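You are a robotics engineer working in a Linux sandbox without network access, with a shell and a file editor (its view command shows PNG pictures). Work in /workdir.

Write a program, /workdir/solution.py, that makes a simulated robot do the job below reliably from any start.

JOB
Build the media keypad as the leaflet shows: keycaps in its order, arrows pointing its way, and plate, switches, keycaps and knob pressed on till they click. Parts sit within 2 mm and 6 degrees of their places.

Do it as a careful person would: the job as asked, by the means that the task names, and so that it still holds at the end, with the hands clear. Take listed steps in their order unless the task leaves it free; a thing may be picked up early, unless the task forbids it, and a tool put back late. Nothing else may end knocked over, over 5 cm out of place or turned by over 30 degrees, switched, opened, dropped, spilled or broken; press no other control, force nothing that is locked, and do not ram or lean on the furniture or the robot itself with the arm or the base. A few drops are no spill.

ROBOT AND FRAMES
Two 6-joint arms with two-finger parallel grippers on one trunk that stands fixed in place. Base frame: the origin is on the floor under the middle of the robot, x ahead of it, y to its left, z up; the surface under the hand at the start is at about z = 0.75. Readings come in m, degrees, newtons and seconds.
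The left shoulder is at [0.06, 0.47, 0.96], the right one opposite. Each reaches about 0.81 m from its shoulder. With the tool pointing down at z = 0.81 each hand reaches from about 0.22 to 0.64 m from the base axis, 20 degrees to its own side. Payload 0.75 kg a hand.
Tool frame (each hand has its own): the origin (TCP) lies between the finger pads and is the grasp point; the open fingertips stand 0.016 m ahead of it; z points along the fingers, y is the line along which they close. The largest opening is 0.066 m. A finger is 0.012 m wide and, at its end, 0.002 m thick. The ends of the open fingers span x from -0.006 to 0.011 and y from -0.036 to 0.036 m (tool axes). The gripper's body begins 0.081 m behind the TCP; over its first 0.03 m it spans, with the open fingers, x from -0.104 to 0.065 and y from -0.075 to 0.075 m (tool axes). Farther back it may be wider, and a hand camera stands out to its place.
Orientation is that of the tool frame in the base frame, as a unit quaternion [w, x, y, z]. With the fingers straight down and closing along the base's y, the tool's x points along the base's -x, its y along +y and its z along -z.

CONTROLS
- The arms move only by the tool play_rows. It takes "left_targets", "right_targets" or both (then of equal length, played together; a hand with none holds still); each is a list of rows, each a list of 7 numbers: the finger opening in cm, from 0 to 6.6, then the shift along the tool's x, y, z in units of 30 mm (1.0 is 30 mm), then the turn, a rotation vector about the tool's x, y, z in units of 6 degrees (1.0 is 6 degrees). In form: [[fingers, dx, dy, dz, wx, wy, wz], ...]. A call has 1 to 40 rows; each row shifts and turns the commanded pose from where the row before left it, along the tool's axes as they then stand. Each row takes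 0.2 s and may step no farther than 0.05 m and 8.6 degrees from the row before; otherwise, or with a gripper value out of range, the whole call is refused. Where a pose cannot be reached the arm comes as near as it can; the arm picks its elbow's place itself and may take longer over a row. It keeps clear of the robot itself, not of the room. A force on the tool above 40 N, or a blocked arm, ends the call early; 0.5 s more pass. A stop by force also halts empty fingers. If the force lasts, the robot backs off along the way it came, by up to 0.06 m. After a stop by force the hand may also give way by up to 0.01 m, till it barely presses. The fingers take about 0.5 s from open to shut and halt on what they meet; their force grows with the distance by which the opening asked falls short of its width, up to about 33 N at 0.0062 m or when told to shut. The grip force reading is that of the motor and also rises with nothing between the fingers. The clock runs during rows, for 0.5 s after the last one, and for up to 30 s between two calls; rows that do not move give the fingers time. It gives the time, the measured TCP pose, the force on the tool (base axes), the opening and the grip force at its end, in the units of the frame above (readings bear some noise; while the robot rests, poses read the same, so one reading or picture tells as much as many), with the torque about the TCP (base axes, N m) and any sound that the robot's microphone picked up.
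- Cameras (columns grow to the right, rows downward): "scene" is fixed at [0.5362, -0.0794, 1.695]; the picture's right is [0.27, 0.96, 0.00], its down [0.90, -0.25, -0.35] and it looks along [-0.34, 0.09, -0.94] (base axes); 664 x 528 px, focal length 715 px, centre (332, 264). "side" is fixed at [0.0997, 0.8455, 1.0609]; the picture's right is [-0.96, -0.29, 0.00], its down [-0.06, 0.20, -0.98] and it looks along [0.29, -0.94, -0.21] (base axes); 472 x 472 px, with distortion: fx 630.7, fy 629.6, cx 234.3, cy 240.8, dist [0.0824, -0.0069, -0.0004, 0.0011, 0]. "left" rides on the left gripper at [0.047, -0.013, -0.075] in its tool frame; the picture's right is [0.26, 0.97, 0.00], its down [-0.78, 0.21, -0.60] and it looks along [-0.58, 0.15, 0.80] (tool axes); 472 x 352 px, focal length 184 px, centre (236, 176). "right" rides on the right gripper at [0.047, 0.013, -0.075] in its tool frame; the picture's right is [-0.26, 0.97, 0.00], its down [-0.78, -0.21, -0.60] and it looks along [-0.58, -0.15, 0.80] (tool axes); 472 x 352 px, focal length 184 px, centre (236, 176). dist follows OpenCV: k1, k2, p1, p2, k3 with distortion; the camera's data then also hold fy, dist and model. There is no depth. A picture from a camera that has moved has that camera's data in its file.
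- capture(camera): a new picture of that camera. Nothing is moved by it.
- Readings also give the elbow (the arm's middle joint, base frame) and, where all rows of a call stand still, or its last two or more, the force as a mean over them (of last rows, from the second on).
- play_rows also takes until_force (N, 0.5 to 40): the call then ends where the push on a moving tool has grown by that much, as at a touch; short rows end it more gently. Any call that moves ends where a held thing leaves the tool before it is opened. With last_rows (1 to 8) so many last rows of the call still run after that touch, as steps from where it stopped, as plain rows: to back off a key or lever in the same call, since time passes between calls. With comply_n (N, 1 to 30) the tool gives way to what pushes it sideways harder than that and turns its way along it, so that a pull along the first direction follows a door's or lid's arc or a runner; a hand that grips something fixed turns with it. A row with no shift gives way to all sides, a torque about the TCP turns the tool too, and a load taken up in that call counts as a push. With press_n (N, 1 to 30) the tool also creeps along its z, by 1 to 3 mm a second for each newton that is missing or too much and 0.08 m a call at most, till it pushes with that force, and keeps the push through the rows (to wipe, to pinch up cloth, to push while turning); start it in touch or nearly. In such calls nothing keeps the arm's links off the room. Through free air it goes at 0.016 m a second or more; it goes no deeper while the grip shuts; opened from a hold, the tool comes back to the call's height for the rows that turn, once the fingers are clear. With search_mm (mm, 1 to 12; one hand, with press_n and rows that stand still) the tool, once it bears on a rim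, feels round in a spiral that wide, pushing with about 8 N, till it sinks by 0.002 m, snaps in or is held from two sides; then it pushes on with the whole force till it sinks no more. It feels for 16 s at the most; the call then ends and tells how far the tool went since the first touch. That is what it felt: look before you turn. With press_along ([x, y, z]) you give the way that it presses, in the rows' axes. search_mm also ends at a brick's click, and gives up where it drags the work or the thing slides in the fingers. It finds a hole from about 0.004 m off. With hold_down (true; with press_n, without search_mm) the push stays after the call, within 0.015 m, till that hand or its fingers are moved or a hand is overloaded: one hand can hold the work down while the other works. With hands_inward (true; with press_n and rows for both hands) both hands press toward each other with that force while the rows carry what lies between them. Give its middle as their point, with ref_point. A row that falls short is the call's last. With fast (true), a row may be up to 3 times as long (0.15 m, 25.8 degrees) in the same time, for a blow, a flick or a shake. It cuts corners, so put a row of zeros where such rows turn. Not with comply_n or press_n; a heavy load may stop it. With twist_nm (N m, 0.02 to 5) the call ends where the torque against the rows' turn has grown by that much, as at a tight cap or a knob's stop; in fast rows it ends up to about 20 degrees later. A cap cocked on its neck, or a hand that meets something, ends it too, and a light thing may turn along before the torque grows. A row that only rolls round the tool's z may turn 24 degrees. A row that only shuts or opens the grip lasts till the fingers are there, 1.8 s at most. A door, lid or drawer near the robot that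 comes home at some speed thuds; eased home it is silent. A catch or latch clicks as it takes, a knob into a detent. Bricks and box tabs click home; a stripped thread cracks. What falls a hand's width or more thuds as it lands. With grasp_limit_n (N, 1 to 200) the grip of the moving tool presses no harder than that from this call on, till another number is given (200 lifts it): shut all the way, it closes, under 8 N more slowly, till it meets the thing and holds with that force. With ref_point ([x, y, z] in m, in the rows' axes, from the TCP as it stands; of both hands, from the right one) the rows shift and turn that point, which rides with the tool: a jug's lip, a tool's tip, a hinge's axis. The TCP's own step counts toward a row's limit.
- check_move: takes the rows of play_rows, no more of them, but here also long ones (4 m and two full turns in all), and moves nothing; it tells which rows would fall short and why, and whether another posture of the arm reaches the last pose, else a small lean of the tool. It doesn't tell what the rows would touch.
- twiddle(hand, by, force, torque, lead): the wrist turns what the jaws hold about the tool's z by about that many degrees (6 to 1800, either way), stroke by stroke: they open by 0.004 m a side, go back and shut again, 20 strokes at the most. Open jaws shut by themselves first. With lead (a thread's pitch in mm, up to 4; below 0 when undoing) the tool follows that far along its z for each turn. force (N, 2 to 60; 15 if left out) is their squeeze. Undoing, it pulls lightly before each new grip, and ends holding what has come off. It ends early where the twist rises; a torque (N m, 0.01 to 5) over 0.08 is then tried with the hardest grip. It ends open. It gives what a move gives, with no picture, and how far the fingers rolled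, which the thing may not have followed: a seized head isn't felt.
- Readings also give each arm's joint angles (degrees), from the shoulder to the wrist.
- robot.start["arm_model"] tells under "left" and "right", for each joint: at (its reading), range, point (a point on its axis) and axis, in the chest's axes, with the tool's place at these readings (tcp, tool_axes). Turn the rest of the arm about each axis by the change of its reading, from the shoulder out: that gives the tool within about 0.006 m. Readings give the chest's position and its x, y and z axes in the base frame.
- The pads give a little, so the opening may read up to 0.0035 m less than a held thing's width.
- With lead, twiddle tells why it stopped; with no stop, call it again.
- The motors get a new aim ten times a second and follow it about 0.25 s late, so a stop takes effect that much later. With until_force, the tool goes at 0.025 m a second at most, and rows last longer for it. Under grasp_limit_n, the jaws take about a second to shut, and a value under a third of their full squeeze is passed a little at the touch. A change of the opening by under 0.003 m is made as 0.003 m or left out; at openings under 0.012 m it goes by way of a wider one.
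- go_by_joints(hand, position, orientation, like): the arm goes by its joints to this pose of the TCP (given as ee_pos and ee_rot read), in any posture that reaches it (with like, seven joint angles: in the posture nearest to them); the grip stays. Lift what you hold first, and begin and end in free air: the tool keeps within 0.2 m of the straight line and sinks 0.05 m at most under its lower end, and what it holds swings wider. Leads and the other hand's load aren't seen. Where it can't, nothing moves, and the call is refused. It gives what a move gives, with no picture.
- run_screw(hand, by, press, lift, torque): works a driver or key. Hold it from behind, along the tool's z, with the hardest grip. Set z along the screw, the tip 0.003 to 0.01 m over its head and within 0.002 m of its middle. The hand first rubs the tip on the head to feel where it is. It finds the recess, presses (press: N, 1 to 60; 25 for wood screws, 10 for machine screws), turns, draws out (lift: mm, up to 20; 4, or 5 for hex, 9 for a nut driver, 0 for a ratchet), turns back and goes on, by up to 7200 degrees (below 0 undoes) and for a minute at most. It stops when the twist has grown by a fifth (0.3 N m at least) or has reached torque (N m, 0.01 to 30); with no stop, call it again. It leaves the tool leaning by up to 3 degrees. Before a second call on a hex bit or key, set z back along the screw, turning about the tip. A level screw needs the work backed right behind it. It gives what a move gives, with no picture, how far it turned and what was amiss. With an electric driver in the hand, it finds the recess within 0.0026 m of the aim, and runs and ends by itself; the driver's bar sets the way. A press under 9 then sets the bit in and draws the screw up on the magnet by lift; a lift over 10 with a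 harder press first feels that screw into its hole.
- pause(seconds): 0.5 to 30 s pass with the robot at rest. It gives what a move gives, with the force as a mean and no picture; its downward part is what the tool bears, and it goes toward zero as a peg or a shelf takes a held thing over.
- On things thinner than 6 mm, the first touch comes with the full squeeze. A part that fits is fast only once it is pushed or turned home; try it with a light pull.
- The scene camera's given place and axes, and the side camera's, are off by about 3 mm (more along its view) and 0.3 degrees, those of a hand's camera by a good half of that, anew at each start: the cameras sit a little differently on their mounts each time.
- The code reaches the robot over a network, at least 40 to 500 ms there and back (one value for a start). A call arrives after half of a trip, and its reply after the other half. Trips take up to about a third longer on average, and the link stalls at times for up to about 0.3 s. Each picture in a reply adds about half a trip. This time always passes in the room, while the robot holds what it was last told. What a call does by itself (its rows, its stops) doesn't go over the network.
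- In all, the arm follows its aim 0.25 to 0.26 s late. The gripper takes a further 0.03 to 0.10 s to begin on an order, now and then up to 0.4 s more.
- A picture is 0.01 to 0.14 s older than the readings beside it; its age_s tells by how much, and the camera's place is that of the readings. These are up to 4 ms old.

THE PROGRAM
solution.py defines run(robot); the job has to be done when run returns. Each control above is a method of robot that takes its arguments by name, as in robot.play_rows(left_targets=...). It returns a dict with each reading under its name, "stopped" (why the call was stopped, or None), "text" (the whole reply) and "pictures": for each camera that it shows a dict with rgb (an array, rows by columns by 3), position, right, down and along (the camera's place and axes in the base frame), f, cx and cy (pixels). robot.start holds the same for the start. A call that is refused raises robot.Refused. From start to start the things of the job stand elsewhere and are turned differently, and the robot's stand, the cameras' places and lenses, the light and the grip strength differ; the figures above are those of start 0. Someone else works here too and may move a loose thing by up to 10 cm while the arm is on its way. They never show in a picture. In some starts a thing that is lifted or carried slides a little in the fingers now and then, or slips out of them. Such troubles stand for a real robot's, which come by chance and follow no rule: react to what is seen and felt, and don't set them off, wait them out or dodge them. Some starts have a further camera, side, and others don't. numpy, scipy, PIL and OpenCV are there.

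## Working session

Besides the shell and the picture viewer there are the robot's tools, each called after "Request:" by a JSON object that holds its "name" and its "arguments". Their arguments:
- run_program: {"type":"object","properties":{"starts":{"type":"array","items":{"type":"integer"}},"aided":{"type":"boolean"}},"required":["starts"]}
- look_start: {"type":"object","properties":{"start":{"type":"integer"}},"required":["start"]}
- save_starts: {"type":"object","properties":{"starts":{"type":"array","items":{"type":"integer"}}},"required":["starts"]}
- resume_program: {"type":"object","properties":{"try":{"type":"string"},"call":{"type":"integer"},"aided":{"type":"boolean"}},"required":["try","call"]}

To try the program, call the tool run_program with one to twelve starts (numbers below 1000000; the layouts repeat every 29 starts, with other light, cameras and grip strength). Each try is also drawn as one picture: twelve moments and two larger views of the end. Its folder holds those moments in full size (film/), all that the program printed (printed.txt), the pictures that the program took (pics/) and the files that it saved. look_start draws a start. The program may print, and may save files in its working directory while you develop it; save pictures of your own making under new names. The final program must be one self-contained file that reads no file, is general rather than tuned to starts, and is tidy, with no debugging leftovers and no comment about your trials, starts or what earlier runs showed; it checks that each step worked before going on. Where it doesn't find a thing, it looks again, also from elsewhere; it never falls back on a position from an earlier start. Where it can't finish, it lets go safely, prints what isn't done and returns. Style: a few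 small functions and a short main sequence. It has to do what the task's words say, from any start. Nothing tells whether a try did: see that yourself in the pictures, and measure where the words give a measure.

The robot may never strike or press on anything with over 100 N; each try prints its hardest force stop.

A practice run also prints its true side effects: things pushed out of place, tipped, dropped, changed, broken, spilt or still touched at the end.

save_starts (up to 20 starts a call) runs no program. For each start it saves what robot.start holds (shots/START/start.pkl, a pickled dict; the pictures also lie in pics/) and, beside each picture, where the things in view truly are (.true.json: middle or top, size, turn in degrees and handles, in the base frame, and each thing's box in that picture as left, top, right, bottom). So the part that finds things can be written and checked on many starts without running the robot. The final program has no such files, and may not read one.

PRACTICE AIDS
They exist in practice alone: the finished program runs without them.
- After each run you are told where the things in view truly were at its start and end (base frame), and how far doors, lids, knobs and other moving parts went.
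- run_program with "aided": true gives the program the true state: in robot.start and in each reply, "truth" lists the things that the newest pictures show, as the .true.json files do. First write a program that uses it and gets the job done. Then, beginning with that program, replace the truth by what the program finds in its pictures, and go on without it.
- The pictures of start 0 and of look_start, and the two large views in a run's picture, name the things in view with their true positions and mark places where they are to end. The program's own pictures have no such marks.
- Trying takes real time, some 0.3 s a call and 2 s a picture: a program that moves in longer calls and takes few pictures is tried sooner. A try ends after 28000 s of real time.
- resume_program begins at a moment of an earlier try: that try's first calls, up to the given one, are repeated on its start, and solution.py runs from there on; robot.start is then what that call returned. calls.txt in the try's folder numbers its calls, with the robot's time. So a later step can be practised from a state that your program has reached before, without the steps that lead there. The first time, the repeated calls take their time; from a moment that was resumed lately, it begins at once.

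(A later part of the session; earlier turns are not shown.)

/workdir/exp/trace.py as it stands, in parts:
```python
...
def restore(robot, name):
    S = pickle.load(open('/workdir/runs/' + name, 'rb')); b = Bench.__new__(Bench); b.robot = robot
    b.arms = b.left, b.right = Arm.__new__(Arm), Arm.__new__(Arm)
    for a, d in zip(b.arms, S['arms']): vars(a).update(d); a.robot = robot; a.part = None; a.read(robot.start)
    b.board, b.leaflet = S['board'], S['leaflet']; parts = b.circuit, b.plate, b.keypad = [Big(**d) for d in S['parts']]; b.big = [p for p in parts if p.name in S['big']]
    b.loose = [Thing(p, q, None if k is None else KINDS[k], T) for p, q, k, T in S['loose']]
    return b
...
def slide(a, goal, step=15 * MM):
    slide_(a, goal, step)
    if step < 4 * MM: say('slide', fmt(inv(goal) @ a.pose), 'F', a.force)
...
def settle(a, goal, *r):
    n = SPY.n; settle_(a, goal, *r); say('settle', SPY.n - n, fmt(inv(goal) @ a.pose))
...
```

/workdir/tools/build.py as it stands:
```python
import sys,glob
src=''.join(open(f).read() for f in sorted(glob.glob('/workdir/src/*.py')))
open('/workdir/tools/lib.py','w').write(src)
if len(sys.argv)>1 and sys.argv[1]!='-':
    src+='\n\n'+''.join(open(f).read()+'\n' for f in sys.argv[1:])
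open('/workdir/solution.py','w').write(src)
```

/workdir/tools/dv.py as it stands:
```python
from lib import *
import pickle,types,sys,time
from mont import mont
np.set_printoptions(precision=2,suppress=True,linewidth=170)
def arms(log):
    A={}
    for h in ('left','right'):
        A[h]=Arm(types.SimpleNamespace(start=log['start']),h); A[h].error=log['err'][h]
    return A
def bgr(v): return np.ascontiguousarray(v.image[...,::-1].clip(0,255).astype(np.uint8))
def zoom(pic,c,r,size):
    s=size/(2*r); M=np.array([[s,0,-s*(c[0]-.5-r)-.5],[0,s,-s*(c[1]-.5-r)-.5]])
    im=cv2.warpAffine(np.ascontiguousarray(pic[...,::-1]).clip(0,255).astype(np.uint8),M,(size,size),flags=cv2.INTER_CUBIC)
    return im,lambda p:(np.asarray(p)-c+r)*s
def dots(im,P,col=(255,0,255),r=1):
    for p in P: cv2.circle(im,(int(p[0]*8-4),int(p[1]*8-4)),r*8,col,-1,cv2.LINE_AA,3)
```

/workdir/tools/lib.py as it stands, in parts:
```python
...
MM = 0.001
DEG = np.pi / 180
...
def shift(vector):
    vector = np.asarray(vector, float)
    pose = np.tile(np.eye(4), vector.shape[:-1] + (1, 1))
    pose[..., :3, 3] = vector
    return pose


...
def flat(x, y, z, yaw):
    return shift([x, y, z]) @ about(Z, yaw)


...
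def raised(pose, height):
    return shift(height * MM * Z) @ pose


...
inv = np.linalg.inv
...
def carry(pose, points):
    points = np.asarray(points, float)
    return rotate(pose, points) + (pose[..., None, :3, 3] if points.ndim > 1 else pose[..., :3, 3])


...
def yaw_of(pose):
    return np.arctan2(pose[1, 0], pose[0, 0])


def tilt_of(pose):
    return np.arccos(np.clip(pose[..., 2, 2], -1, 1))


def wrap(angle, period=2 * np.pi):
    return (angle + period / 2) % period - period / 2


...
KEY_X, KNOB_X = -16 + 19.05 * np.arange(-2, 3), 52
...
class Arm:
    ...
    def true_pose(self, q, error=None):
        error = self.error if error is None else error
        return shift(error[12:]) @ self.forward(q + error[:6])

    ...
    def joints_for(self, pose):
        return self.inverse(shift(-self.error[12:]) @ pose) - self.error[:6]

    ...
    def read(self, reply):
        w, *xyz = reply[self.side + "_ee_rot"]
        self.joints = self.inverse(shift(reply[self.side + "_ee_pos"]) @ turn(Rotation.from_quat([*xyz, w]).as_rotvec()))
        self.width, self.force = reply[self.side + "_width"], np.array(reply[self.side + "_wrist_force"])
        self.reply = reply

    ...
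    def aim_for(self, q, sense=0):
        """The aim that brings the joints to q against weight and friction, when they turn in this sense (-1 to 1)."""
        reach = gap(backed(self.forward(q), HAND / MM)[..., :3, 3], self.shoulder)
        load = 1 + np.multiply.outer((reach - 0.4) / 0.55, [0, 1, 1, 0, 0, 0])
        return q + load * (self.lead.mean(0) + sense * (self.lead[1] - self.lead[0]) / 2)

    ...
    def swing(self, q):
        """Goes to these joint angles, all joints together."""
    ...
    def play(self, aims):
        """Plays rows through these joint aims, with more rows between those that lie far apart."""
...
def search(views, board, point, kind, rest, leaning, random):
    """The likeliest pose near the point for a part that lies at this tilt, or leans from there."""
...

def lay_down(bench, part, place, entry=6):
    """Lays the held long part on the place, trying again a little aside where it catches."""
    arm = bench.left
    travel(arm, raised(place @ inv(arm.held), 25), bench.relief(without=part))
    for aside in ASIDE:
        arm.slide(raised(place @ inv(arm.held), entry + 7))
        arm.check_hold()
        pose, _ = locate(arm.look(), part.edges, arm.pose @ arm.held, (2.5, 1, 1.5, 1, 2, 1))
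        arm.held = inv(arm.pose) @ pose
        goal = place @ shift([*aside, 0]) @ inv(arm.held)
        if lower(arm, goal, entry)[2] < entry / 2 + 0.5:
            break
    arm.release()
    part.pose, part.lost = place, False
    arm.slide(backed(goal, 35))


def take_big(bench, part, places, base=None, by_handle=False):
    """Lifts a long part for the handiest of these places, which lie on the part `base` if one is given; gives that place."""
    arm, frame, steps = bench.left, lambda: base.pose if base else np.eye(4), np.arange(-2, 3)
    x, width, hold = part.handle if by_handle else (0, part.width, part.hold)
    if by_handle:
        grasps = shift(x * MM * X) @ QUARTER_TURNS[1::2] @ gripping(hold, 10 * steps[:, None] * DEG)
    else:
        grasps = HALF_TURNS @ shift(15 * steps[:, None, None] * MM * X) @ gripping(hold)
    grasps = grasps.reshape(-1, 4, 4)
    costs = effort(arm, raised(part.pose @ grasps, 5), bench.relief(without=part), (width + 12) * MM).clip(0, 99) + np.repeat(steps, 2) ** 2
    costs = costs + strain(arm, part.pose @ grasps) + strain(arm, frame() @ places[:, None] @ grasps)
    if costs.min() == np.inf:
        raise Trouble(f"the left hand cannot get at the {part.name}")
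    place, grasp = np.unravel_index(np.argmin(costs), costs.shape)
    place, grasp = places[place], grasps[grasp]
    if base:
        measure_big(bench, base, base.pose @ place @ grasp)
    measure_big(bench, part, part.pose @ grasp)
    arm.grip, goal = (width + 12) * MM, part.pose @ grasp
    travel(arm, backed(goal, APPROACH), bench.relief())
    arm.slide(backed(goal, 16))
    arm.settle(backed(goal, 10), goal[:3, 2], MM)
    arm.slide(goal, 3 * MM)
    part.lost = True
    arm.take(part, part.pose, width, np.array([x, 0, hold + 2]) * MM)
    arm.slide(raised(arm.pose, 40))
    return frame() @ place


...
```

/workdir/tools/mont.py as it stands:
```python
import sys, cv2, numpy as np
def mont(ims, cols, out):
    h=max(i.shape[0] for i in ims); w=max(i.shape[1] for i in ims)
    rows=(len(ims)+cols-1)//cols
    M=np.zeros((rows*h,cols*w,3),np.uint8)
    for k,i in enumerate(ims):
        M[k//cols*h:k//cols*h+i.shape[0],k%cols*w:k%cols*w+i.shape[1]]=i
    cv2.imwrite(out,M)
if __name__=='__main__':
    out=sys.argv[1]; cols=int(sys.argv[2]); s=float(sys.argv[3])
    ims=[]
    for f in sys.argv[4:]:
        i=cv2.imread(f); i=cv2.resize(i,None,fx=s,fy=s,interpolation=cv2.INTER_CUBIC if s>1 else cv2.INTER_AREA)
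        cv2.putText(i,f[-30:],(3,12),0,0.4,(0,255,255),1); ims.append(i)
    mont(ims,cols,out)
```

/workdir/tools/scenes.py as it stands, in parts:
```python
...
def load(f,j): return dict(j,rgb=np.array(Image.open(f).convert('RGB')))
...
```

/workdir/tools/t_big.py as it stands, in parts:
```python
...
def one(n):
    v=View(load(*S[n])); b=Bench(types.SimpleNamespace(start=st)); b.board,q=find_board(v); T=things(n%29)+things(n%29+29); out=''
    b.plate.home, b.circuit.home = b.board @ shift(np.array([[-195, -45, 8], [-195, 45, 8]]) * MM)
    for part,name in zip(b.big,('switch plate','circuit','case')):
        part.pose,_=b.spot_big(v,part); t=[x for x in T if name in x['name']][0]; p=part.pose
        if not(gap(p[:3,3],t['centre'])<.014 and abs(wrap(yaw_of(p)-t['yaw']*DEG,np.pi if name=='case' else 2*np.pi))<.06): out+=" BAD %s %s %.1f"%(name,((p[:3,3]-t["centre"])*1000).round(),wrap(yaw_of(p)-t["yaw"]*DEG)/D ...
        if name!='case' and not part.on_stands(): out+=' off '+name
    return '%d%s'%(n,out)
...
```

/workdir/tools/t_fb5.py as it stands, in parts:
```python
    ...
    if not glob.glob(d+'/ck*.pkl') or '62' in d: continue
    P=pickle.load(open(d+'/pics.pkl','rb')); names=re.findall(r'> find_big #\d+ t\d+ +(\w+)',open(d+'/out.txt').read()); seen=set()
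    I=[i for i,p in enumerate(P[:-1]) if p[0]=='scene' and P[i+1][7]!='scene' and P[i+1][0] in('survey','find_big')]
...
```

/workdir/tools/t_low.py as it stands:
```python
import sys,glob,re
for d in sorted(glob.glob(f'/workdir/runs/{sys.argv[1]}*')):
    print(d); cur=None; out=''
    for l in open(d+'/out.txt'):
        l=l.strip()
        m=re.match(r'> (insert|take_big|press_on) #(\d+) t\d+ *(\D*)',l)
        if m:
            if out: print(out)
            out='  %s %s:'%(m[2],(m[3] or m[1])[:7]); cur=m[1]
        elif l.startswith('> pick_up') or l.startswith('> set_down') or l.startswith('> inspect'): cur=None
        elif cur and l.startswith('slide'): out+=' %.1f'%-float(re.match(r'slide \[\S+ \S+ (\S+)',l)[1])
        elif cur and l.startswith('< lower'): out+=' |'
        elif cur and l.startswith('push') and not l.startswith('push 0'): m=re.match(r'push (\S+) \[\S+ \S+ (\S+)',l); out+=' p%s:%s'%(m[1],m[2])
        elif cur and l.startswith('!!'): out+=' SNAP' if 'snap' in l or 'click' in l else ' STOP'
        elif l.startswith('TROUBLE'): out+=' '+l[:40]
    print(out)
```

View /workdir/tmp/a.png

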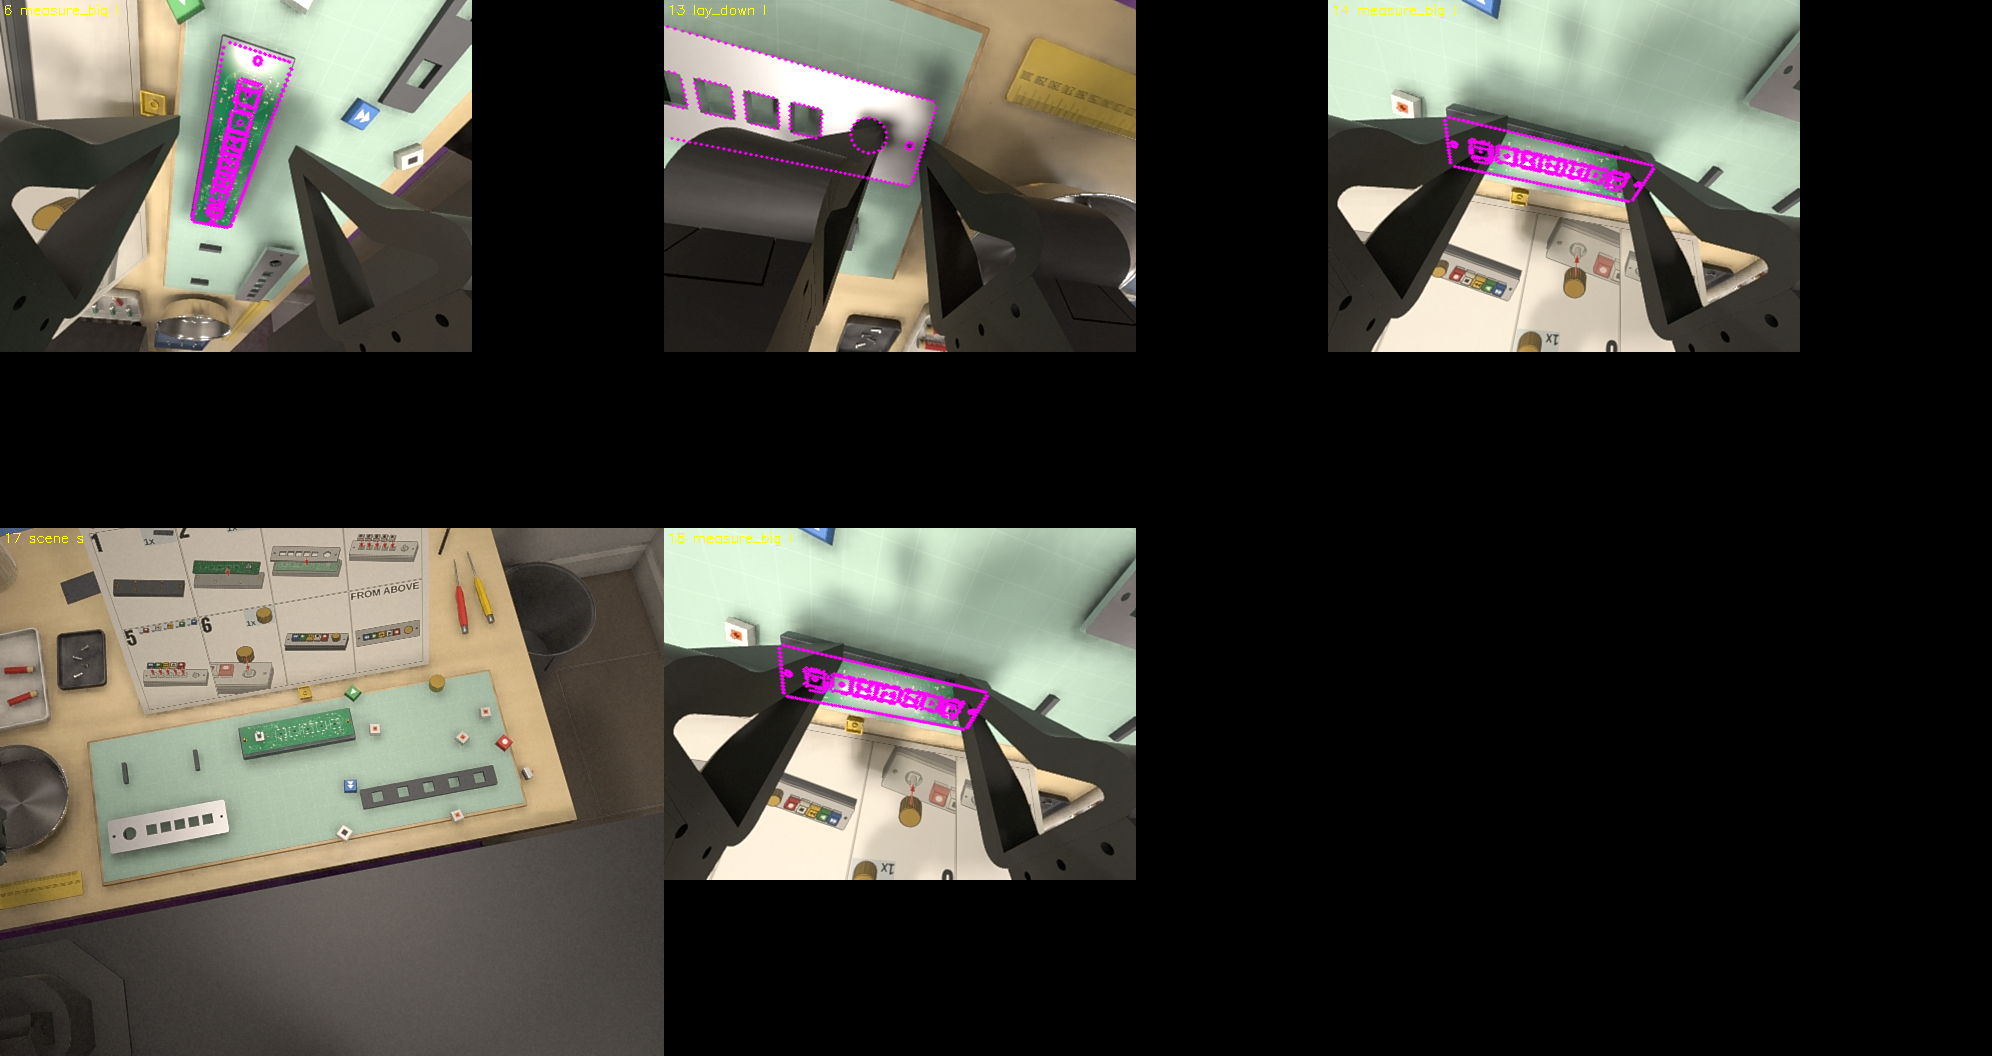

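```bash
cd /workdir/tools; cat > t_land.py <<'EOF'
from dv import *
import glob,re
for d in sorted(glob.glob('/workdir/runs/0[345]*')):
    try: L=open(d+'/out.txt').read().split('\n')
    except Exception: continue
    ev=[]; stack=[]; ns=0
    for l in L:
        ind=len(l)-len(l.lstrip()); m=re.match(r' *> (\w+) #(\d+) t\d+ *(.*)',l)
        if m:
            stack=[s for s in stack if s[0]<ind]+[(ind,m[1],m[3][:22])]
            if m[1]=='survey': ns+=1
        if 'TROUBLE' in l and re.search('left the tool|dropped|is not in the',l):
            ev.append((ns,[s[1] for s in stack if s[0]<ind][-1],stack[0][2] or stack[0][1],re.search('left the tool|dropped|is not in the',l)[0]))
    ev=[e for e in ev if not e[2].startswith('fit_') and e[1] not in('tip_off','lay_down','take_big')]
    if not ev: continue
    try: P=[p for p in pickle.load(open(d+'/pics.pkl','rb')) if p[0]=='scene']
    except Exception: continue
    for ns,fn,what,how in ev:
        on=''
        if ns+1<len(P) and P[ns+1][5]:
            T=P[ns+1][5]; pl=[t for t in T if 'switch plate' in t['name']]
            if pl:
                F=inv(flat(*pl[0]['centre'],pl[0]['yaw']*DEG))
                for t in T:
                    if re.search('key switch|keycap|knob',t['name']) and t['centre'][2]>.775:
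                        c=carry(F,t['centre'])/MM
                        if not(min(abs(c[0]-np.r_[KEY_X,KNOB_X]))<1 and abs(c[1])<1 and t.get('tilt',0)<3 and abs(c[2]-{'key s':5,'keyca':13,'knurl':12}[t['name'][:5]])<1.5): on+=' ON %s %s T%d'%(t['name'][:7],c.round(),t.get('tilt',0))
        else: on='?'
        print(d[14:].replace('_start','/'),fn,what[:14],'|',how[:7],on)
EOF
python3 t_land.py 2>&1 | tail -70
```

```text
031/1 pick_up white keycap 3 | is not  ?
031/1 insert knob 52 | is not  ?
031/19 pick_up switch -35.050 | is not  ?
031/19 pick_up switch 3.050 | is not  ?
031/19 pick_up switch 3.050 | is not  ?
031/19 pick_up switch 3.050 | is not  ?
031/21 pick_up white keycap 3 | is not  ?
031/7 pick_up switch 22.100 | is not  ?
031/7 pick_up white keycap 3 | is not  ?
031/7 pick_up white keycap 3 | is not  ?
041/1 pick_up switch 3.050 | is not  
041/26 insert switch -35.050 | left th 
041/26 pick_up switch -16.000 | is not  
044/11 lower switch -35.050 | left th  ON key swi [-35.   0.   7.] T0
044/11 pick_up switch -35.050 | is not   ON key swi [-44.   1.  17.] T35
044/13 insert switch -54.100 | is not  
044/13 pick_up switch -54.100 | is not  
044/13 pick_up switch -54.100 | is not  
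044/13 pick_up switch -54.100 | is not  ?
044/18 insert switch 3.050 | left th 
044/18 pick_up white keycap 3 | is not  
044/2 pick_up blue keycap -5 | is not  
044/6 insert switch 3.050 | left th 
051/20 pick_up switch 22.100 | is not  
051/20 insert switch 22.100 | dropped  ON key swi [33.  3. 10.] T0
051/20 insert red keycap 22. | dropped 
051/23 insert switch 3.050 | dropped  ON key swi [24.  1.  9.] T40
051/23 insert red keycap 22. | dropped  ON keycap [22. 12. 11.] T34
051/25 insert switch -54.100 | dropped  ON key swi [-64.   1.  10.] T0
051/25 insert knob 52 | dropped  ON key swi [-34.   0.   5.] T0 ON keycap [-34.   0.  13.] T0 ON knurled [40. -9. 13.] T90
051/28 insert switch -54.100 | dropped  ON key swi [-51.  -1.   7.] T108
051/58 insert switch -54.100 | dropped  ON key swi [-38.  -6.  10.] T0
051/59 pick_up switch -54.100 | is not  
051/62 insert switch 22.100 | dropped  ON key swi [23.  2.  9.] T42
051/62 insert red keycap 22. | dropped 
051/66 insert switch -16.000 | dropped  ON key swi [-9. -8. 10.] T104
```

```bash
cd /workdir; n=$(grep -n "would not go in" runs/051_start23/out.txt | head -1 | cut -d: -f1); sed -n "$((n-75)),${n}p" runs/051_start23/out.txt | grep -v "settle\|> lower" | cut -c1-130 | head -36; for s in 20 59; do n=$(grep -n "switch is not in the left" runs/051_start$s/out.txt | head -1 | cut -d: -f1); sed -n "$((n-9)),${n}p" runs/051_start$s/out.txt | cut -c1-140; done; for s in 59 227 62; do n=$(grep -n "plate is not in the left" runs/051_start$s/out.txt | head -1 | cut -d: -f1); sed -n "$((n-5)),${n}p" runs/051_start$s/out.txt | cut -c1-140; done
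```

```text
    slide [0.7 0.1 -0.3 0.2 0.2 -0.1] F [-9.9 11.   3.6]
    slide [0.8 0.1 -4.2 0.1 -0.1 -0.1] F [-0.4 -0.6 10.2]
   < lower [0.9 0.3 3.1]
   measure_held pic24 q0.66 [-0.4 -0.0 0.5 0.3 0.5 -0.2]
   line_up pic24 q0.59 [-0.1 -0.1 -0.6 -0.0 0.0 -0.1]
    slide [-0.9 -0.5 -2.6 0.2 -0.2 0.3] F [-7.3  5.7  5.9]
    slide [-0.9 -0.4 -6.5 0.1 -0.1 0.0] F [-5.9  6.2 11.4]
   < lower [-0.7 -0.   5.5]
   measure_held pic25 q0.63 [-0.1 0.0 0.1 0.3 0.1 0.1]
   line_up pic25 q0.58 [0.3 -0.0 -0.3 -0.0 -0.0 0.0]
    slide [0.7 0.4 -2.0 0.0 0.2 0.1] F [-9.2  9.2  3.3]
    slide [0.8 0.3 -5.7 -0.4 0.1 -0.0] F [ 2.9 -3.  11.6]
   < lower [1.  0.1 4.7]
   measure_held pic26 q0.67 [-0.0 0.1 -0.0 0.5 0.1 0.1]
   line_up pic26 q0.60 [-0.4 -0.4 -0.1 0.0 -0.0 -0.1]
    slide [0.3 0.4 -3.2 -0.2 0.1 0.1] F [ 5.5 -5.6  9.9]
    slide [0.2 0.3 -7.3 -0.3 -0.0 -0.2] F [-3.3  4.6 11.3]
   < lower [ 0.6 -0.2  6.2]
   measure_held pic27 q0.67 [-0.0 0.0 0.0 0.3 0.1 0.1]
   line_up pic27 q0.62 [0.5 0.0 -0.1 0.0 -0.1 0.1]
    slide [0.7 0.9 -2.4 0.1 -0.1 -0.3] F [-8.8  9.2  7.7]
    slide [0.7 1.1 -6.3 0.1 0.2 -0.1] F [-10.1  10.3  13.2]
   < lower [ 1.4 -0.7  5.2]
   measure_held pic28 q0.65 [0.1 0.1 -0.2 0.5 0.1 0.2]
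   line_up pic28 q0.64 [-0.2 -0.2 -0.1 -0.0 -0.0 -0.1]
    slide [0.5 -0.2 -2.4 -0.0 0.2 -0.0] F [-7.8  8.6  4.1]
    slide [0.6 -0.1 -6.3 -0.1 0.2 0.1] F [-3.2  4.3 12. ]
   < lower [0.9 0.3 5.2]
   measure_held pic29 q0.68 [-0.0 0.0 0.1 0.2 0.0 0.2]
   line_up pic29 q0.63 [-0.3 1.0 0.6 0.1 0.0 -0.1]
    slide [0.4 1.1 -1.8 0.1 -0.0 -0.2] F [ 2.7 -2.1  8.1]
    slide [0.3 1.0 -5.7 -0.0 -0.1 -0.2] F [-0.7  1.1 13.4]
   < lower [ 1.  -0.9  4.6]
   measure_held pic30 q0.67 [0.0 0.0 -0.1 0.2 0.2 -0.1]
   line_up pic30 q0.60 [0.2 -0.4 -0.3 0.0 0.1 -0.0]
    slide [0.3 1.1 -3.6 -0.2 0.1 0.4] F [-3.2  1.5  6.9]
   pic53 switch 0.85 T0 | switch 0.85 T0 | switch 0.68 T1 | switch 0.68 T1 | switch 0.68 T1
  < Thing(switch [343.  43. 768.] T0) True
  > choose_grasp #391 t538  Thing(switch [343.  43. 768.] T0) 0
  < choose_grasp left [0.0 3.5 23.8 -127.3 127.3 0.0] 0.208
  > pick_up #391 t538  left Thing(switch [343.  43. 768.] T0)
   reach_for pic54 q0.52 [-0.3 0.2 0.0 -0.0 0.0 -0.6]
   settle 3 [-0.2 -0.7 -0.2 0.2 0.0 0.0]
   slide [-0.6 0.2 -0.9 -0.3 -0.1 0.1] F [0.2 0.9 4.1]
   width 0.0123
   TROUBLE the switch is not in the left hand as it should be
   pic64 switch 0.97 T0 | switch 0.97 T0 | switch 0.80 T0 | switch 0.80 T0 | switch 0.79 T0
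  < Thing(switch [277. 142. 768.] T0) True
  > choose_grasp #494 t857  Thing(switch [277. 142. 768.] T0) 6
  < choose_grasp left [0.0 3.5 23.8 -127.3 127.3 0.0] 0.124
  > pick_up #494 t857  left Thing(switch [277. 142. 768.] T0)
   reach_for pic65 q0.63 [0.1 0.1 0.0 -0.1 -0.1 -0.2]
   settle 2 [-0.1 -0.6 -0.5 0.3 0.2 -0.1]
   slide [-1.2 0.2 -0.2 -0.0 -0.2 -0.2] F [-0.9 -1.4  3.1]
   width 0.0143
   TROUBLE the switch is not in the left hand as it should be
     measure_big pic19 q0.81 [0.5 0.6 0.1 0.0 0.1 0.1]
     measure_big pic19 q0.68 [-6.7 -0.6 -0.1 -0.0 0.1 0.1]
    settle 4 [-0.2 -0.4 0.1 0.1 -0.1 0.0]
    slide [-0.8 -0.7 -3.0 -0.0 0.3 -0.2] F [-4.4 11.8 10.7]
    width 0.0177
    TROUBLE the plate is not in the left hand as it should be
     measure_big pic13 q0.68 [-0.6 0.2 0.7 -0.3 0.3 0.0]
     measure_big pic13 q0.70 [-5.4 -0.3 0.8 0.3 -0.4 -0.1]
    settle 2 [0.9 -0.1 0.2 -0.2 0.1 -0.2]
    slide [0.8 0.8 -3.0 -0.1 0.4 -0.1] F [-10.2   5.9   9.6]
    width 0.0
    TROUBLE the plate is not in the left hand as it should be
     measure_big pic15 q0.84 [-0.3 0.1 0.7 -0.4 0.3 0.3]
     measure_big pic15 q0.86 [-5.7 -0.1 0.7 0.4 -0.6 0.3]
    settle 3 [0.3 -0.5 0.5 -0.0 -0.0 0.2]
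    slide [-1.7 0.3 -1.1 -0.1 -0.2 -0.1] F [-9.1  6.4  6.7]
    width 0.0
    TROUBLE the plate is not in the left hand as it should be
```

```bash
cd /workdir; n=$(grep -n "would not go in" runs/051_start23/out.txt | head -1 | cut -d: -f1); sed -n "$((n-104)),$((n-74))p" runs/051_start23/out.txt | grep -v "settle\|> lower" | cut -c1-130; cat tools/pics.py | head -30; cd tools; python3 t_low.py 051 | tail -15 | cut -c1-200
```

```text
  > inspect #156 t219  Thing(switch [ 355. -121.  769.])
   pic16 switch 0.62 T102 | switch 0.62 T102 | switch 0.47 T101 | switch 0.46 T101 | switch 0.46 T101
  < Thing(switch [ 354. -121.  768.] T102) True
  > choose_grasp #162 t227  Thing(switch [ 354. -121.  768.] T102) 3
  < choose_grasp right [-9.9 0.0 16.8 0.0 120.0 0.0] 2.220
  > pick_up #162 t227  right Thing(switch [ 354. -121.  768.] T102)
   reach_for pic17 q0.49 [-0.2 -0.7 0.8 -0.4 -0.1 -0.8]
   slide [1.0 0.6 0.3 -0.2 -0.2 -0.4] F [1.6 0.  4. ]
   width 0.0144
   measure_held pic18 q0.46 [-0.3 -0.1 -0.1 -0.2 -0.2 0.0]
  > set_down #172 t243  right
   slide [-3.4 -2.8 -3.3 0.4 -0.5 0.3] F [ -5.1 -10.3   7.6]
  < set_down Thing(switch [367.  23. 769.])
  > inspect #183 t264  Thing(switch [367.  23. 769.])
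   pic20 switch 0.58 T0 | switch 0.57 T0 | switch 0.40 T11 | switch 0.33 T22 | switch 0.33 T23
  < Thing(switch [372.  24. 768.] T0) True
  > choose_grasp #193 t281  Thing(switch [372.  24. 768.] T0) 6
  < choose_grasp left [3.5 0.0 23.8 0.0 180.0 0.0] 4.152
  > pick_up #193 t281  left Thing(switch [372.  24. 768.] T0)
   reach_for pic21 q0.52 [-1.4 0.7 0.0 -0.3 -0.2 -0.2]
   slide [-1.4 0.4 0.9 -0.2 -0.5 0.1] F [-3.2  4.4  3.3]
   width 0.0144
   measure_held pic22 q0.56 [0.4 0.2 -0.6 -0.2 0.8 0.5]
  > insert #203 t293 
   measure_held pic23 q0.65 [-0.9 -0.1 1.1 0.3 1.2 0.1]
   line_up pic23 q0.55 [-0.0 0.6 0.1 0.0 -0.1 0.1]
from dv import *
import glob
# run tags scale cols [crop radius]
d=sorted(glob.glob(f'/workdir/runs/{sys.argv[1]}*'),key=len)[0]
P=pickle.load(open(d+'/pics.pkl','rb')); tags=sys.argv[2].split(','); ims=[]; k=float(sys.argv[3])
for i,(tag,pic,C,T,w,truth,fits,side) in enumerate(P):
    if tag in tags or str(i) in tags or tags==['all'] or any('-' in t and int(t.split('-')[0])<=i<=int(t.split('-')[1]) for t in tags):
        im=255*(pic['rgb']/255.)**.8; v=View(pic,C)
        if len(sys.argv)>5:
            c=v.project(fits[0][2][:3,3] if fits and np.ptp(fits[0][0][:,0])<.05 else carry(T,[0.005,0,.035])); r=int(sys.argv[5]); im,f=zoom(im,c,r,int(2*r*k))
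        else: im=cv2.resize(im[...,::-1].astype(np.uint8),None,fx=k,fy=k,interpolation=cv2.INTER_CUBIC); f=lambda p:p*k
        for e,g,p in fits: dots(im,f(seen_edges(v,e,inv(C)@p)[1]),(255,0,255),1)
        cv2.putText(im,f'{i} {tag} {side[0]}',(3,14),0,.45,(0,255,255),1); ims.append(im)
mont(ims,int(sys.argv[4]),'/workdir/tmp/a.png')
  346 keypad: -0.2 -0.8 1.9 | 0.2 -0.9 -0.4 -0.2 |
  454 insert: -0.6 1.8 | p14:0.3 SNAP p20:1.2
  489 insert: 0.1 1.4 | p14:0.1 p20:0.2 p26:0.3 p32:0.4
  506 left : 1.5 SNAP p14:0.8 TROUBLE no switch is to be seen
  623 keypad: 0.1 STOP TROUBLE the left arm was stopped: stoppe
  653 keypad: 0.6 1.2 1.8 | -1.2 -0.6 -1.5 0.2 | TROUBLE no switch is to be seen
  826 keypad: -0.2 2.8 7.3 | 0.5 4.9 | 0.5 0.6 | 0.2 -0.6 0.1 0.1 | TROUBLE no switch is to be seen
  1012 keypad: -0.6 0.1 1.1 | 1.0 1.0 1.2 0.1 | TROUBLE no switch is to be seen
  1160 keypad: 1.8 0.7 1.0 | -0.6 0.3 -1.0 1.1 | TROUBLE no switch is to be seen
  1323 keypad: 1.8 0.2 0.4 | 0.3 -0.3 0.7 1.3 | TROUBLE no switch is to be seen
  1483 keypad: 0.3 0.7 1.2 | -0.7 -0.8 -1.1 0.6 | TROUBLE no switch is to be seen
/workdir/runs/051_start69
  50 circuit: 0.5 1.0 5.5 | 0.5 1.2 |
  85 plate c: 0.4 TROUBLE dropped plate
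  119 plate: 0.2 -0.4 1.0 | TROUBLE the circuit board is no longer w TROUBLE the circuit board is no longer w TROUBLE the circuit board is no longer w TROUBLE the circuit board is no longer w TROUBLE 
```

```bash
cd /workdir/tools; python3 pics.py 051_start23 20,21,23,24,28,33 3 3 70; python3 - <<'EOF'
from dv import *
P=pickle.load(open('/workdir/runs/051_start23/pics.pkl','rb'))
for i in (20,21,22,23,24,25,26,27,28,29,30,31,32,33):
    tag,pic,C,T,w,truth,fits,side=P[i]
    pl=[t for t in truth if 'switch plate' in t['name']]; sw=sorted([t for t in truth if 'key switch' in t['name']],key=lambda t:np.linalg.norm(t['centre']-T[:3,3]))[0]
    out='%d %s tilt %s'%(i,tag,sw.get('tilt'))
    if pl:
        F=flat(*pl[0]['centre'],pl[0]['yaw']*DEG); out+=' true %s yaw %.1f'%((carry(inv(F),sw['centre'])/MM).round(1),wrap(sw['yaw']-pl[0]['yaw'],90))
        if len(fits)>=2 and tag in('insert','lower'):
            R=inv(fits[-1][2])@fits[-2][2]; out+=' seen %s yaw %.1f tilt %.1f'%((carry(R,[0,0,.0075])/MM-[0,0,23.1]).round(1),wrap(yaw_of(R)/DEG,90),tilt_of(R)/DEG)
    print(out)
EOF
```

```text
20 inspect tilt 0 true [ 17.3  66.7 -16. ] yaw -43.0
21 pick_up tilt 0 true [ 17.3  66.7 -16. ] yaw -43.0
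22 pick_up tilt 0 true [16.  68.5 14. ] yaw -42.0
23 insert tilt 1 true [-51.9   0.4  20. ] yaw -1.0 seen [-52.7   0.1  19.9] yaw 0.2 tilt 1.4
24 lower tilt 2 true [-53.6   1.3  16. ] yaw -1.0 seen [-54.7   0.4  16.6] yaw -0.0 tilt 0.3
25 lower tilt 3 true [-52.8   0.9  14. ] yaw -1.0 seen [-53.6   0.8  15. ] yaw 0.3 tilt 0.2
26 lower tilt 3 true [-51.9   0.4  13. ] yaw -1.0 seen [-53.4  -0.1  13.8] yaw 0.1 tilt 0.4
27 lower tilt 3 true [-53.2  -0.   14. ] yaw -1.0 seen [-54.3   0.   14.4] yaw -0.2 tilt 0.0
28 lower tilt 4 true [-53.2  -0.   12. ] yaw -1.0 seen [-54.1  -0.1  12.4] yaw 0.2 tilt 0.1
29 lower tilt 4 true [-52.4  -0.5  13. ] yaw -1.0 seen [-53.9  -1.   14.1] yaw 0.3 tilt 0.5
30 lower tilt 4 true [-53.6   1.3  13. ] yaw -2.0 seen [-55.    1.   13.8] yaw -0.2 tilt 0.1
31 lower tilt 4 true [-53.2  -0.   13. ] yaw -2.0 seen [-54.4  -0.1  13.5] yaw -0.2 tilt 0.1
32 lower tilt 4 true [-51.4   1.3  12. ] yaw -2.0 seen [-52.4   1.   12.7] yaw -0.1 tilt 0.3
33 lower tilt 4 true [-52.8  -0.   13. ] yaw -1.0 seen [-53.4   0.3  14.1] yaw -0.0 tilt 0.2
```

View /workdir/tmp/a.png

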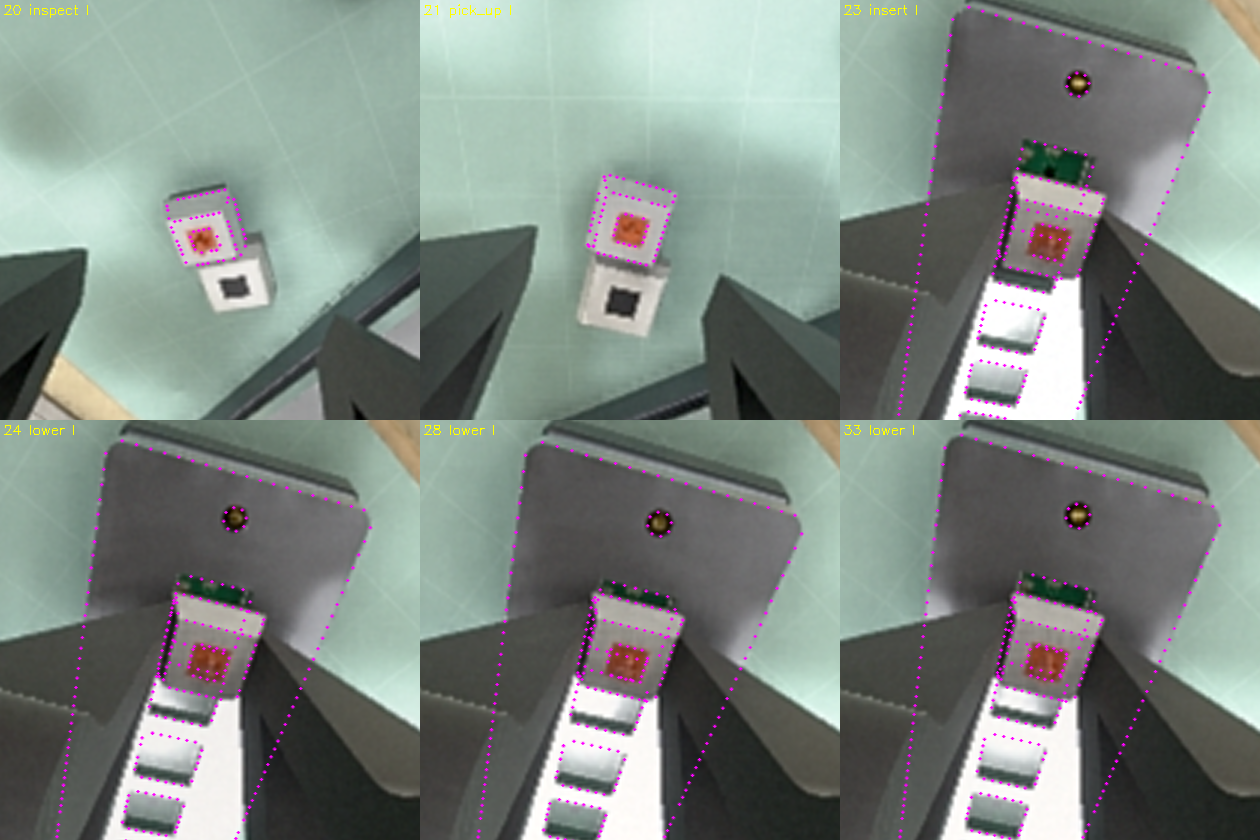

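```bash
cd /workdir/tools; cat > t_try.py <<'EOF'
import glob,re,sys,collections
for r in sys.argv[1:]:
    R=collections.defaultdict(list)
    for d in sorted(glob.glob(f'/workdir/runs/{r}*')):
        kind=None; cur=None
        for l in open(d+'/out.txt'):
            m=re.match(r' *> fit_small #\d+ t\d+ +(.*?) -?[\d.]+$',l)
            if m: kind=m[1].split()[-1]; cur=None
            if '> insert' in l: cur=[]; R[kind].append((d[-3:].strip('rt'),cur))
            if '> recover' in l or '> press_on' in l: cur=None
            m=re.match(r' *< lower \[(.*)\]',l)
            if m and cur is not None: cur.append(float(m[1].split()[2]))
    for k,v in R.items():
        v=[x for x in v if x[1]]
        print(r,k,sorted(collections.Counter(len(c) for _,c in v).items()))
        print('   last',sorted(c[-1] for _,c in v)[::max(1,len(v)//12)]); print('   failed',' '.join('%s:%s'%(s,c) for s,c in v if len(c)>1).replace(', ',' '))
EOF
python3 t_try.py 051 044
```

```text
051 switch [(1, 27), (2, 5), (3, 1), (4, 1), (5, 2), (11, 1)]
   last [0.1, 0.8, 0.9, 1.0, 1.1, 1.2, 1.4, 1.6, 1.7, 2.2, 2.4, 2.8, 12.4]
   failed 23:[3.1 5.5 4.7 6.2 5.2 5.2 4.6 6.4 4.8 6.0 5.2] 23:[5.4 3.0 6.1 2.3] 23:[4.3 6.0 5.1 5.3 2.8] 25:[4.9 2.1] 25:[4.5 0.9] 59:[4.8 5.7 5.4 5.0 1.6] 59:[4.4 2.2] 62:[3.3 2.4] 62:[4.7 1.8] 66:[4.5 5.9 1.3]
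051 keycap [(1, 20)]
   last [-0.5, -0.5, -0.4, -0.3, -0.2, -0.1, 0.0, 0.1, 0.2, 0.2, 0.2, 0.3, 0.4, 0.4, 0.5, 0.6, 0.7, 0.8, 0.9, 1.8]
   failed 
051 knob [(1, 4)]
   last [-0.7, -0.4, -0.3, -0.3]
   failed 
044 switch [(1, 42), (2, 8), (3, 3), (7, 1)]
   last [-1.0, 0.4, 0.4, 0.5, 0.6, 0.7, 0.8, 0.8, 1.1, 1.4, 1.5, 2.1, 7.5, 13.2]
   failed 11:[9.3 1.1 2.1] 13:[4.2 4.1] 13:[5.8 5.9 -1.0] 15:[4.9 0.7] 15:[3.8 0.7] 15:[4.0 1.5] 19:[4.3 1.1] 22:[4.4 1.4] 5:[3.7 2.0] 6:[4.6 7.0 7.9 5.9 8.4 6.0 6.0] 9:[3.2 5.4 1.4] 9:[4.1 1.6]
044 keycap [(1, 40)]
   last [-0.8, -0.6, -0.5, -0.4, -0.3, -0.2, -0.1, 0.0, 0.1, 0.3, 0.4, 0.9, 1.5, 2.6]
   failed 
044 knob [(1, 7), (2, 1)]
   last [-0.6, -0.5, -0.4, -0.3, -0.1, -0.1, 0.2, 0.7]
   failed 5:[10.0 -0.3]
```

```bash
cd /workdir; grep -n "> lower" runs/051_start23/out.txt | sed -n 3,16p | awk '{print $4}' | tr '\n' ' '; sed -n '212,226p' runs/051_start23/calls.txt; grep -rl search_mm exp | head; cat > solution.py <<'EOF'
import numpy as np
def run(robot):
    p0=np.array(robot.start['left_ee_pos']); print(p0, robot.start['left_wrist_force'], robot.start['left_width'])
    r=robot.play_rows(left_targets=[[0,0,0,0,0,0,0]]*2, press_n=10, search_mm=3)
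    print((np.array(r['left_ee_pos'])-p0)*1000, r['time']-robot.start['time']); print(r['text'][:900])
EOF
```

```text
#207 #216 #225 #234 #243 #252 #261 #270 #279 #288 #297 #343 #352 #371 212 310.6 s play_rows
213 312.0 s play_rows
214 313.3 s play_rows
215 314.2 s play_rows
216 314.5 s capture
217 316.4 s play_rows
218 318.2 s play_rows
219 319.9 s play_rows
220 321.8 s play_rows
221 323.6 s play_rows
222 324.9 s play_rows
223 326.6 s play_rows
224 327.5 s play_rows
225 327.8 s capture
226 329.6 s play_rows
exp/e5.py
```

Request:
{"name": "resume_program", "arguments": {"try": "051_start23", "call": 223, "aided": true}}

```text
start 23: the program ran to its end; ended at 344 s after 1 calls; force stops 0; side effects: kp switch2 is still touched; picture: runs/052_start23/film.png
truly, at the start (base frame, m): keypad case middle [0.35, 0.091, 0.774], turned 28.0 degrees; keypad circuit board middle [0.384, 0.261, 0.779], turned -90.0 degrees; switch plate middle [0.294, 0.261, 0.771], turned -90.0 degrees; key switch middle [0.243, -0.132, 0.768], turned -160.0 degrees; key switch middle [0.435, -0.094, 0.768], turned -8.0 degrees; key switch middle [0.278, -0.256, 0.757], turned -36.0 degrees; key switch middle [0.314, -0.012, 0.768], turned 42.0 degrees; key switch middle [0.24, -0.019, 0.768], turned 85.0 degrees; keycap middle [0.423, -0.148, 0.765], turned -9.0 degrees; keycap middle [0.249, -0.054, 0.765], turned 16.0 degrees; keycap middle [0.429, -0.272, 0.754], turned 93.0 degrees; keycap middle [0.387, -0.023, 0.765], turned -107.0 degrees; keycap middle [0.237, -0.192, 0.765], turned -58.0 degrees; knurled knob middle [0.358, -0.213, 0.769], turned 105.0 degrees; project board middle [0.339, 0.066, 0.759], turned -90.0 degrees; precision screwdriver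 middle [0.573, -0.222, 0.756], turned -6.0 degrees
truly, at the end (base frame, m): keypad case middle [0.35, 0.091, 0.774], turned 27.0 degrees; keypad circuit board middle [0.349, 0.091, 0.79], turned -152.0 degrees; switch plate middle [0.35, 0.091, 0.784], turned -152.0 degrees; key switch middle [0.243, -0.132, 0.768], turned -160.0 degrees; key switch middle [0.435, -0.094, 0.768], turned -8.0 degrees; key switch middle [0.396, 0.115, 0.794], turned -63.0 degrees; key switch middle [0.314, -0.012, 0.768], turned 42.0 degrees; key switch middle [0.24, -0.019, 0.768], turned 85.0 degrees; keycap middle [0.423, -0.148, 0.765], turned -9.0 degrees; keycap middle [0.249, -0.055, 0.765], turned 16.0 degrees; keycap middle [0.429, -0.272, 0.754], turned 93.0 degrees; keycap middle [0.368, 0.043, 0.765], turned -104.0 degrees; keycap middle [0.237, -0.192, 0.765], turned -58.0 degrees; knurled knob middle [0.358, -0.213, 0.769], turned 105.0 degrees; project board middle [0.339, 0.066, 0.759], turned -90.0 degrees; leaflet middle [0.568, 0.06, 0.883], turned -90.0 degrees
[0.3947 0.115  0.8026] [-5.4, 6.9, 10.5] 0.0144
[ 0.3 -0.1 -0.1] 16.899999999999977
time: 343.5
left_ee_pos: [0.395, 0.1149, 0.8025]
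left_ee_rot: [-0.018, 0.977, 0.21, -0.013]
left_wrist_force: [4.2, -3.4, 10.5]
left_mean force: [-2.13, 1.91, 10.95]
left_wrist_torque: [0.12, 0.28, 0.17]
left_width: 0.0144
left_grasp_force: 33.2
left_joint angles: [46.6, 39.8, 0.0, 80.4, 0.1, 62.4, -109.2]
left_elbow: [0.2231, 0.2969, 1.153]
right_ee_pos: [0.2392, -0.47, 1.0001]
right_ee_rot: [0.0, 0.003, 1.0, -0.001]
right_wrist_force: [1.1, -0.8, -0.9]
right_mean force: [0.17, -0.37, -0.01]
right_wrist_torque: [0.05, 0.01, 0.05]
right_width: 0.0264
right_grasp_force: 0.0
right_joint angles: [0.1, -33.9, 0.0, 132.0, -0.1, 82.0, 0.4]
right_elbow: [-0.058, -0.47, 1.2418]
left joints allow a turn about the tool's z of: [60.0, -280.0]
the left tool went since the first touch: [0.0003, -0.0002, -0.0001]
chest position: [-0.0002, -0.0, 0.9601]
chest axes: [[1.0, 0.0, 0.0002], [0.0, 1.0, -0.00
```

```bash
cd /workdir; grep -n -B6 -A8 search_mm exp/e5.py | cut -c1-200 | head -40
```

```text
4-    held = inhand(a, SWITCH_EDGES, held)
5-    seat = lambda: S['plate'] @ shift([KEY_X[2] * MM, 0, 0]); lead = a.lead.copy()
6-    for dx, dy in ((2, 0), (0, 2), (-2, -1), (1.5, -1.5), (0, 0)):
7-        goal = seat() @ shift([dx * MM, dy * MM, 0]) @ inv(held)
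8-        a.slide(lifted(goal, 12)); a.settle(lifted(goal, 8), 0.7 * MM); rep(a, (dx, dy), inv(seat()) @ a.pose @ held)
9-        a.slide(lifted(goal, 5.5)); rep(a, '  near', inv(seat()) @ a.pose @ held)
10:        a.play([a.aim] * 3, press_n=9, search_mm=3); rep(a, '  search', inv(seat()) @ a.pose @ held); say('     ', {k: v for k, v in a.reply.items() if not k.startswith(KEYS + ('text', 'pic'))})
11-        before = a.joints; a.aim = a.joints + a.lead.mean(0)
12-        if (dx, dy) != (0, 0):
13-            a.swing(a.joints); rep(a, '  swing', inv(seat()) @ a.pose @ held); a.slide(lifted(a.pose, 14)); held = inhand(a, SWITCH_EDGES, held); plate_fix(a, S)
14-    a.set_grip(0.026); a.swing(a.joints_for(lifted(goal, 20))); look(a, 'after'); a.set_grip(0, grasp_limit_n=15); rep(a, 'shut')
15-    goal = seat() @ gripping(0, 15); a.slide(lifted(goal, 8)); a.settle(lifted(goal, 4))
16-    for d in (2, 0, -2, -4, -6, -8, -10, -12, -14, -16):
17-        a.slide(lifted(goal, d), 1.5 * MM); rep(a, d, inv(seat()) @ a.pose @ inv(gripping(0, 0)))
18-        if extra(a): break
```

```bash
cd /workdir; cat > exp/e24.py <<'EOF'
def main(robot):
    b = restore(robot, '051_start23/' + sorted([f for f in __import__('os').listdir('/workdir/runs/051_start23') if f.startswith('ck')], key=lambda f: int(f[2:-4]))[2]); a = b.left
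    a.grip = 0; start = a.pose
    a.slide(raised(start, 8)); a.swing(a.joints_for(raised(start, 8)))
    hole = shift([1.8 * MM, 1.2 * MM, 0]) @ start
    for off in ((-1.8, -1.2), (1.8, 1.2), (-1.2, 1.8), (1.2, -1.8), (0, 0)):
        goal = shift(np.r_[off, 0] * MM) @ hole
        a.slide(raised(goal, 6)); a.settle(raised(goal, 2.5), -Z); a.slide(raised(goal, -2), 1.5 * MM)
        out = '%s landed %s F%s:' % (off, ((a.pose - hole)[:3, 3] / MM).round(1), a.force[2])
        rest = a.joints
        for r in (2.5, 4, 5.5):
            for half in (0, 1):
                ang = (np.arange(1, 5) / 4 + half) * np.pi
                poses = shift(np.c_[r * np.cos(ang), r * np.sin(ang), -3.5 + 0 * ang] * MM) @ a.true_pose(rest)
                a.play(a.aim_for(a.joints_for(poses)))
                out += ' %s' % ((a.pose - hole)[:3, 3] / MM).round(1)
            if (a.pose - hole)[2, 3] < -2 * MM: break
        print(out, a.force, a.clicks)
        if a.clicks: break
        a.slide(raised(a.pose, 9))
EOF
python3 tools/build.py exp/trace.py exp/e24.py
```

```text
(no output)
```

Request:
{"name": "resume_program", "arguments": {"try": "051_start23", "call": 223, "aided": true}}

```text
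start 23: the program ran to its end; ended at 328 s after 1 calls; force stops 1, the hardest at 44 N; side effects: kp switch2 is still touched; picture: runs/053_start23/film.png
truly, at the start (base frame, m): keypad case middle [0.35, 0.091, 0.774], turned 28.0 degrees; keypad circuit board middle [0.384, 0.261, 0.779], turned -90.0 degrees; switch plate middle [0.294, 0.261, 0.771], turned -90.0 degrees; key switch middle [0.243, -0.132, 0.768], turned -160.0 degrees; key switch middle [0.435, -0.094, 0.768], turned -8.0 degrees; key switch middle [0.278, -0.256, 0.757], turned -36.0 degrees; key switch middle [0.314, -0.012, 0.768], turned 42.0 degrees; key switch middle [0.24, -0.019, 0.768], turned 85.0 degrees; keycap middle [0.423, -0.148, 0.765], turned -9.0 degrees; keycap middle [0.249, -0.054, 0.765], turned 16.0 degrees; keycap middle [0.429, -0.272, 0.754], turned 93.0 degrees; keycap middle [0.387, -0.023, 0.765], turned -107.0 degrees; keycap middle [0.237, -0.192, 0.765], turned -58.0 degrees; knurled knob middle [0.358, -0.213, 0.769], turned 105.0 degrees; project board middle [0.339, 0.066, 0.759], turned -90.0 degrees; precision screwdriver middle [0.573, -0.222, 0.756], turned -6.0 degrees
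truly, at the end (base frame, m): keypad case middle [0.358, 0.092, 0.774], turned 24.0 degrees; keypad circuit board middle [0.358, 0.091, 0.79], turned -156.0 degrees; switch plate middle [0.358, 0.092, 0.784], turned -156.0 degrees; key switch middle [0.243, -0.132, 0.768], turned -160.0 degrees; key switch middle [0.435, -0.094, 0.768], turned -8.0 degrees; key switch middle [0.407, 0.114, 0.794], turned -65.0 degrees; key switch middle [0.314, -0.012, 0.768], turned 42.0 degrees; key switch middle [0.24, -0.019, 0.768], turned 85.0 degrees; keycap middle [0.423, -0.148, 0.765], turned -9.0 degrees; keycap middle [0.249, -0.055, 0.765], turned 16.0 degrees; keycap middle [0.429, -0.272, 0.754], turned 93.0 degrees; keycap middle [0.368, 0.043, 0.765], turned -104.0 degrees; keycap middle [0.237, -0.192, 0.765], turned -58.0 degrees; knurled knob middle [0.358, -0.213, 0.769], turned 105.0 degrees; project board middle [0.339, 0.066, 0.759], turned -90.0 degrees; leaflet middle [0.568, 0.06, 0.883], turned -90.0 degrees
GAVE UP the left arm was stopped: stopped in row 2 (left hand): the force on the tool passed its limit at 44 N (the readings are from after the stop); the commanded pose is now the measured one
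end #1
```

```bash
cd /workdir; sed -i 's/a.grip = 0; start = a.pose/a.grip = 0; start = a.pose; a.aim = a.aim_for(a.joints)/; s/a.slide(raised(start, 8)); a.swing(a.joints_for(raised(start, 8)))/a.slide(raised(start, 20)); a.swing(a.joints_for(raised(start, 12)))/' exp/e24.py; python3 tools/build.py exp/trace.py exp/e24.py
```

```text
(no output)
```

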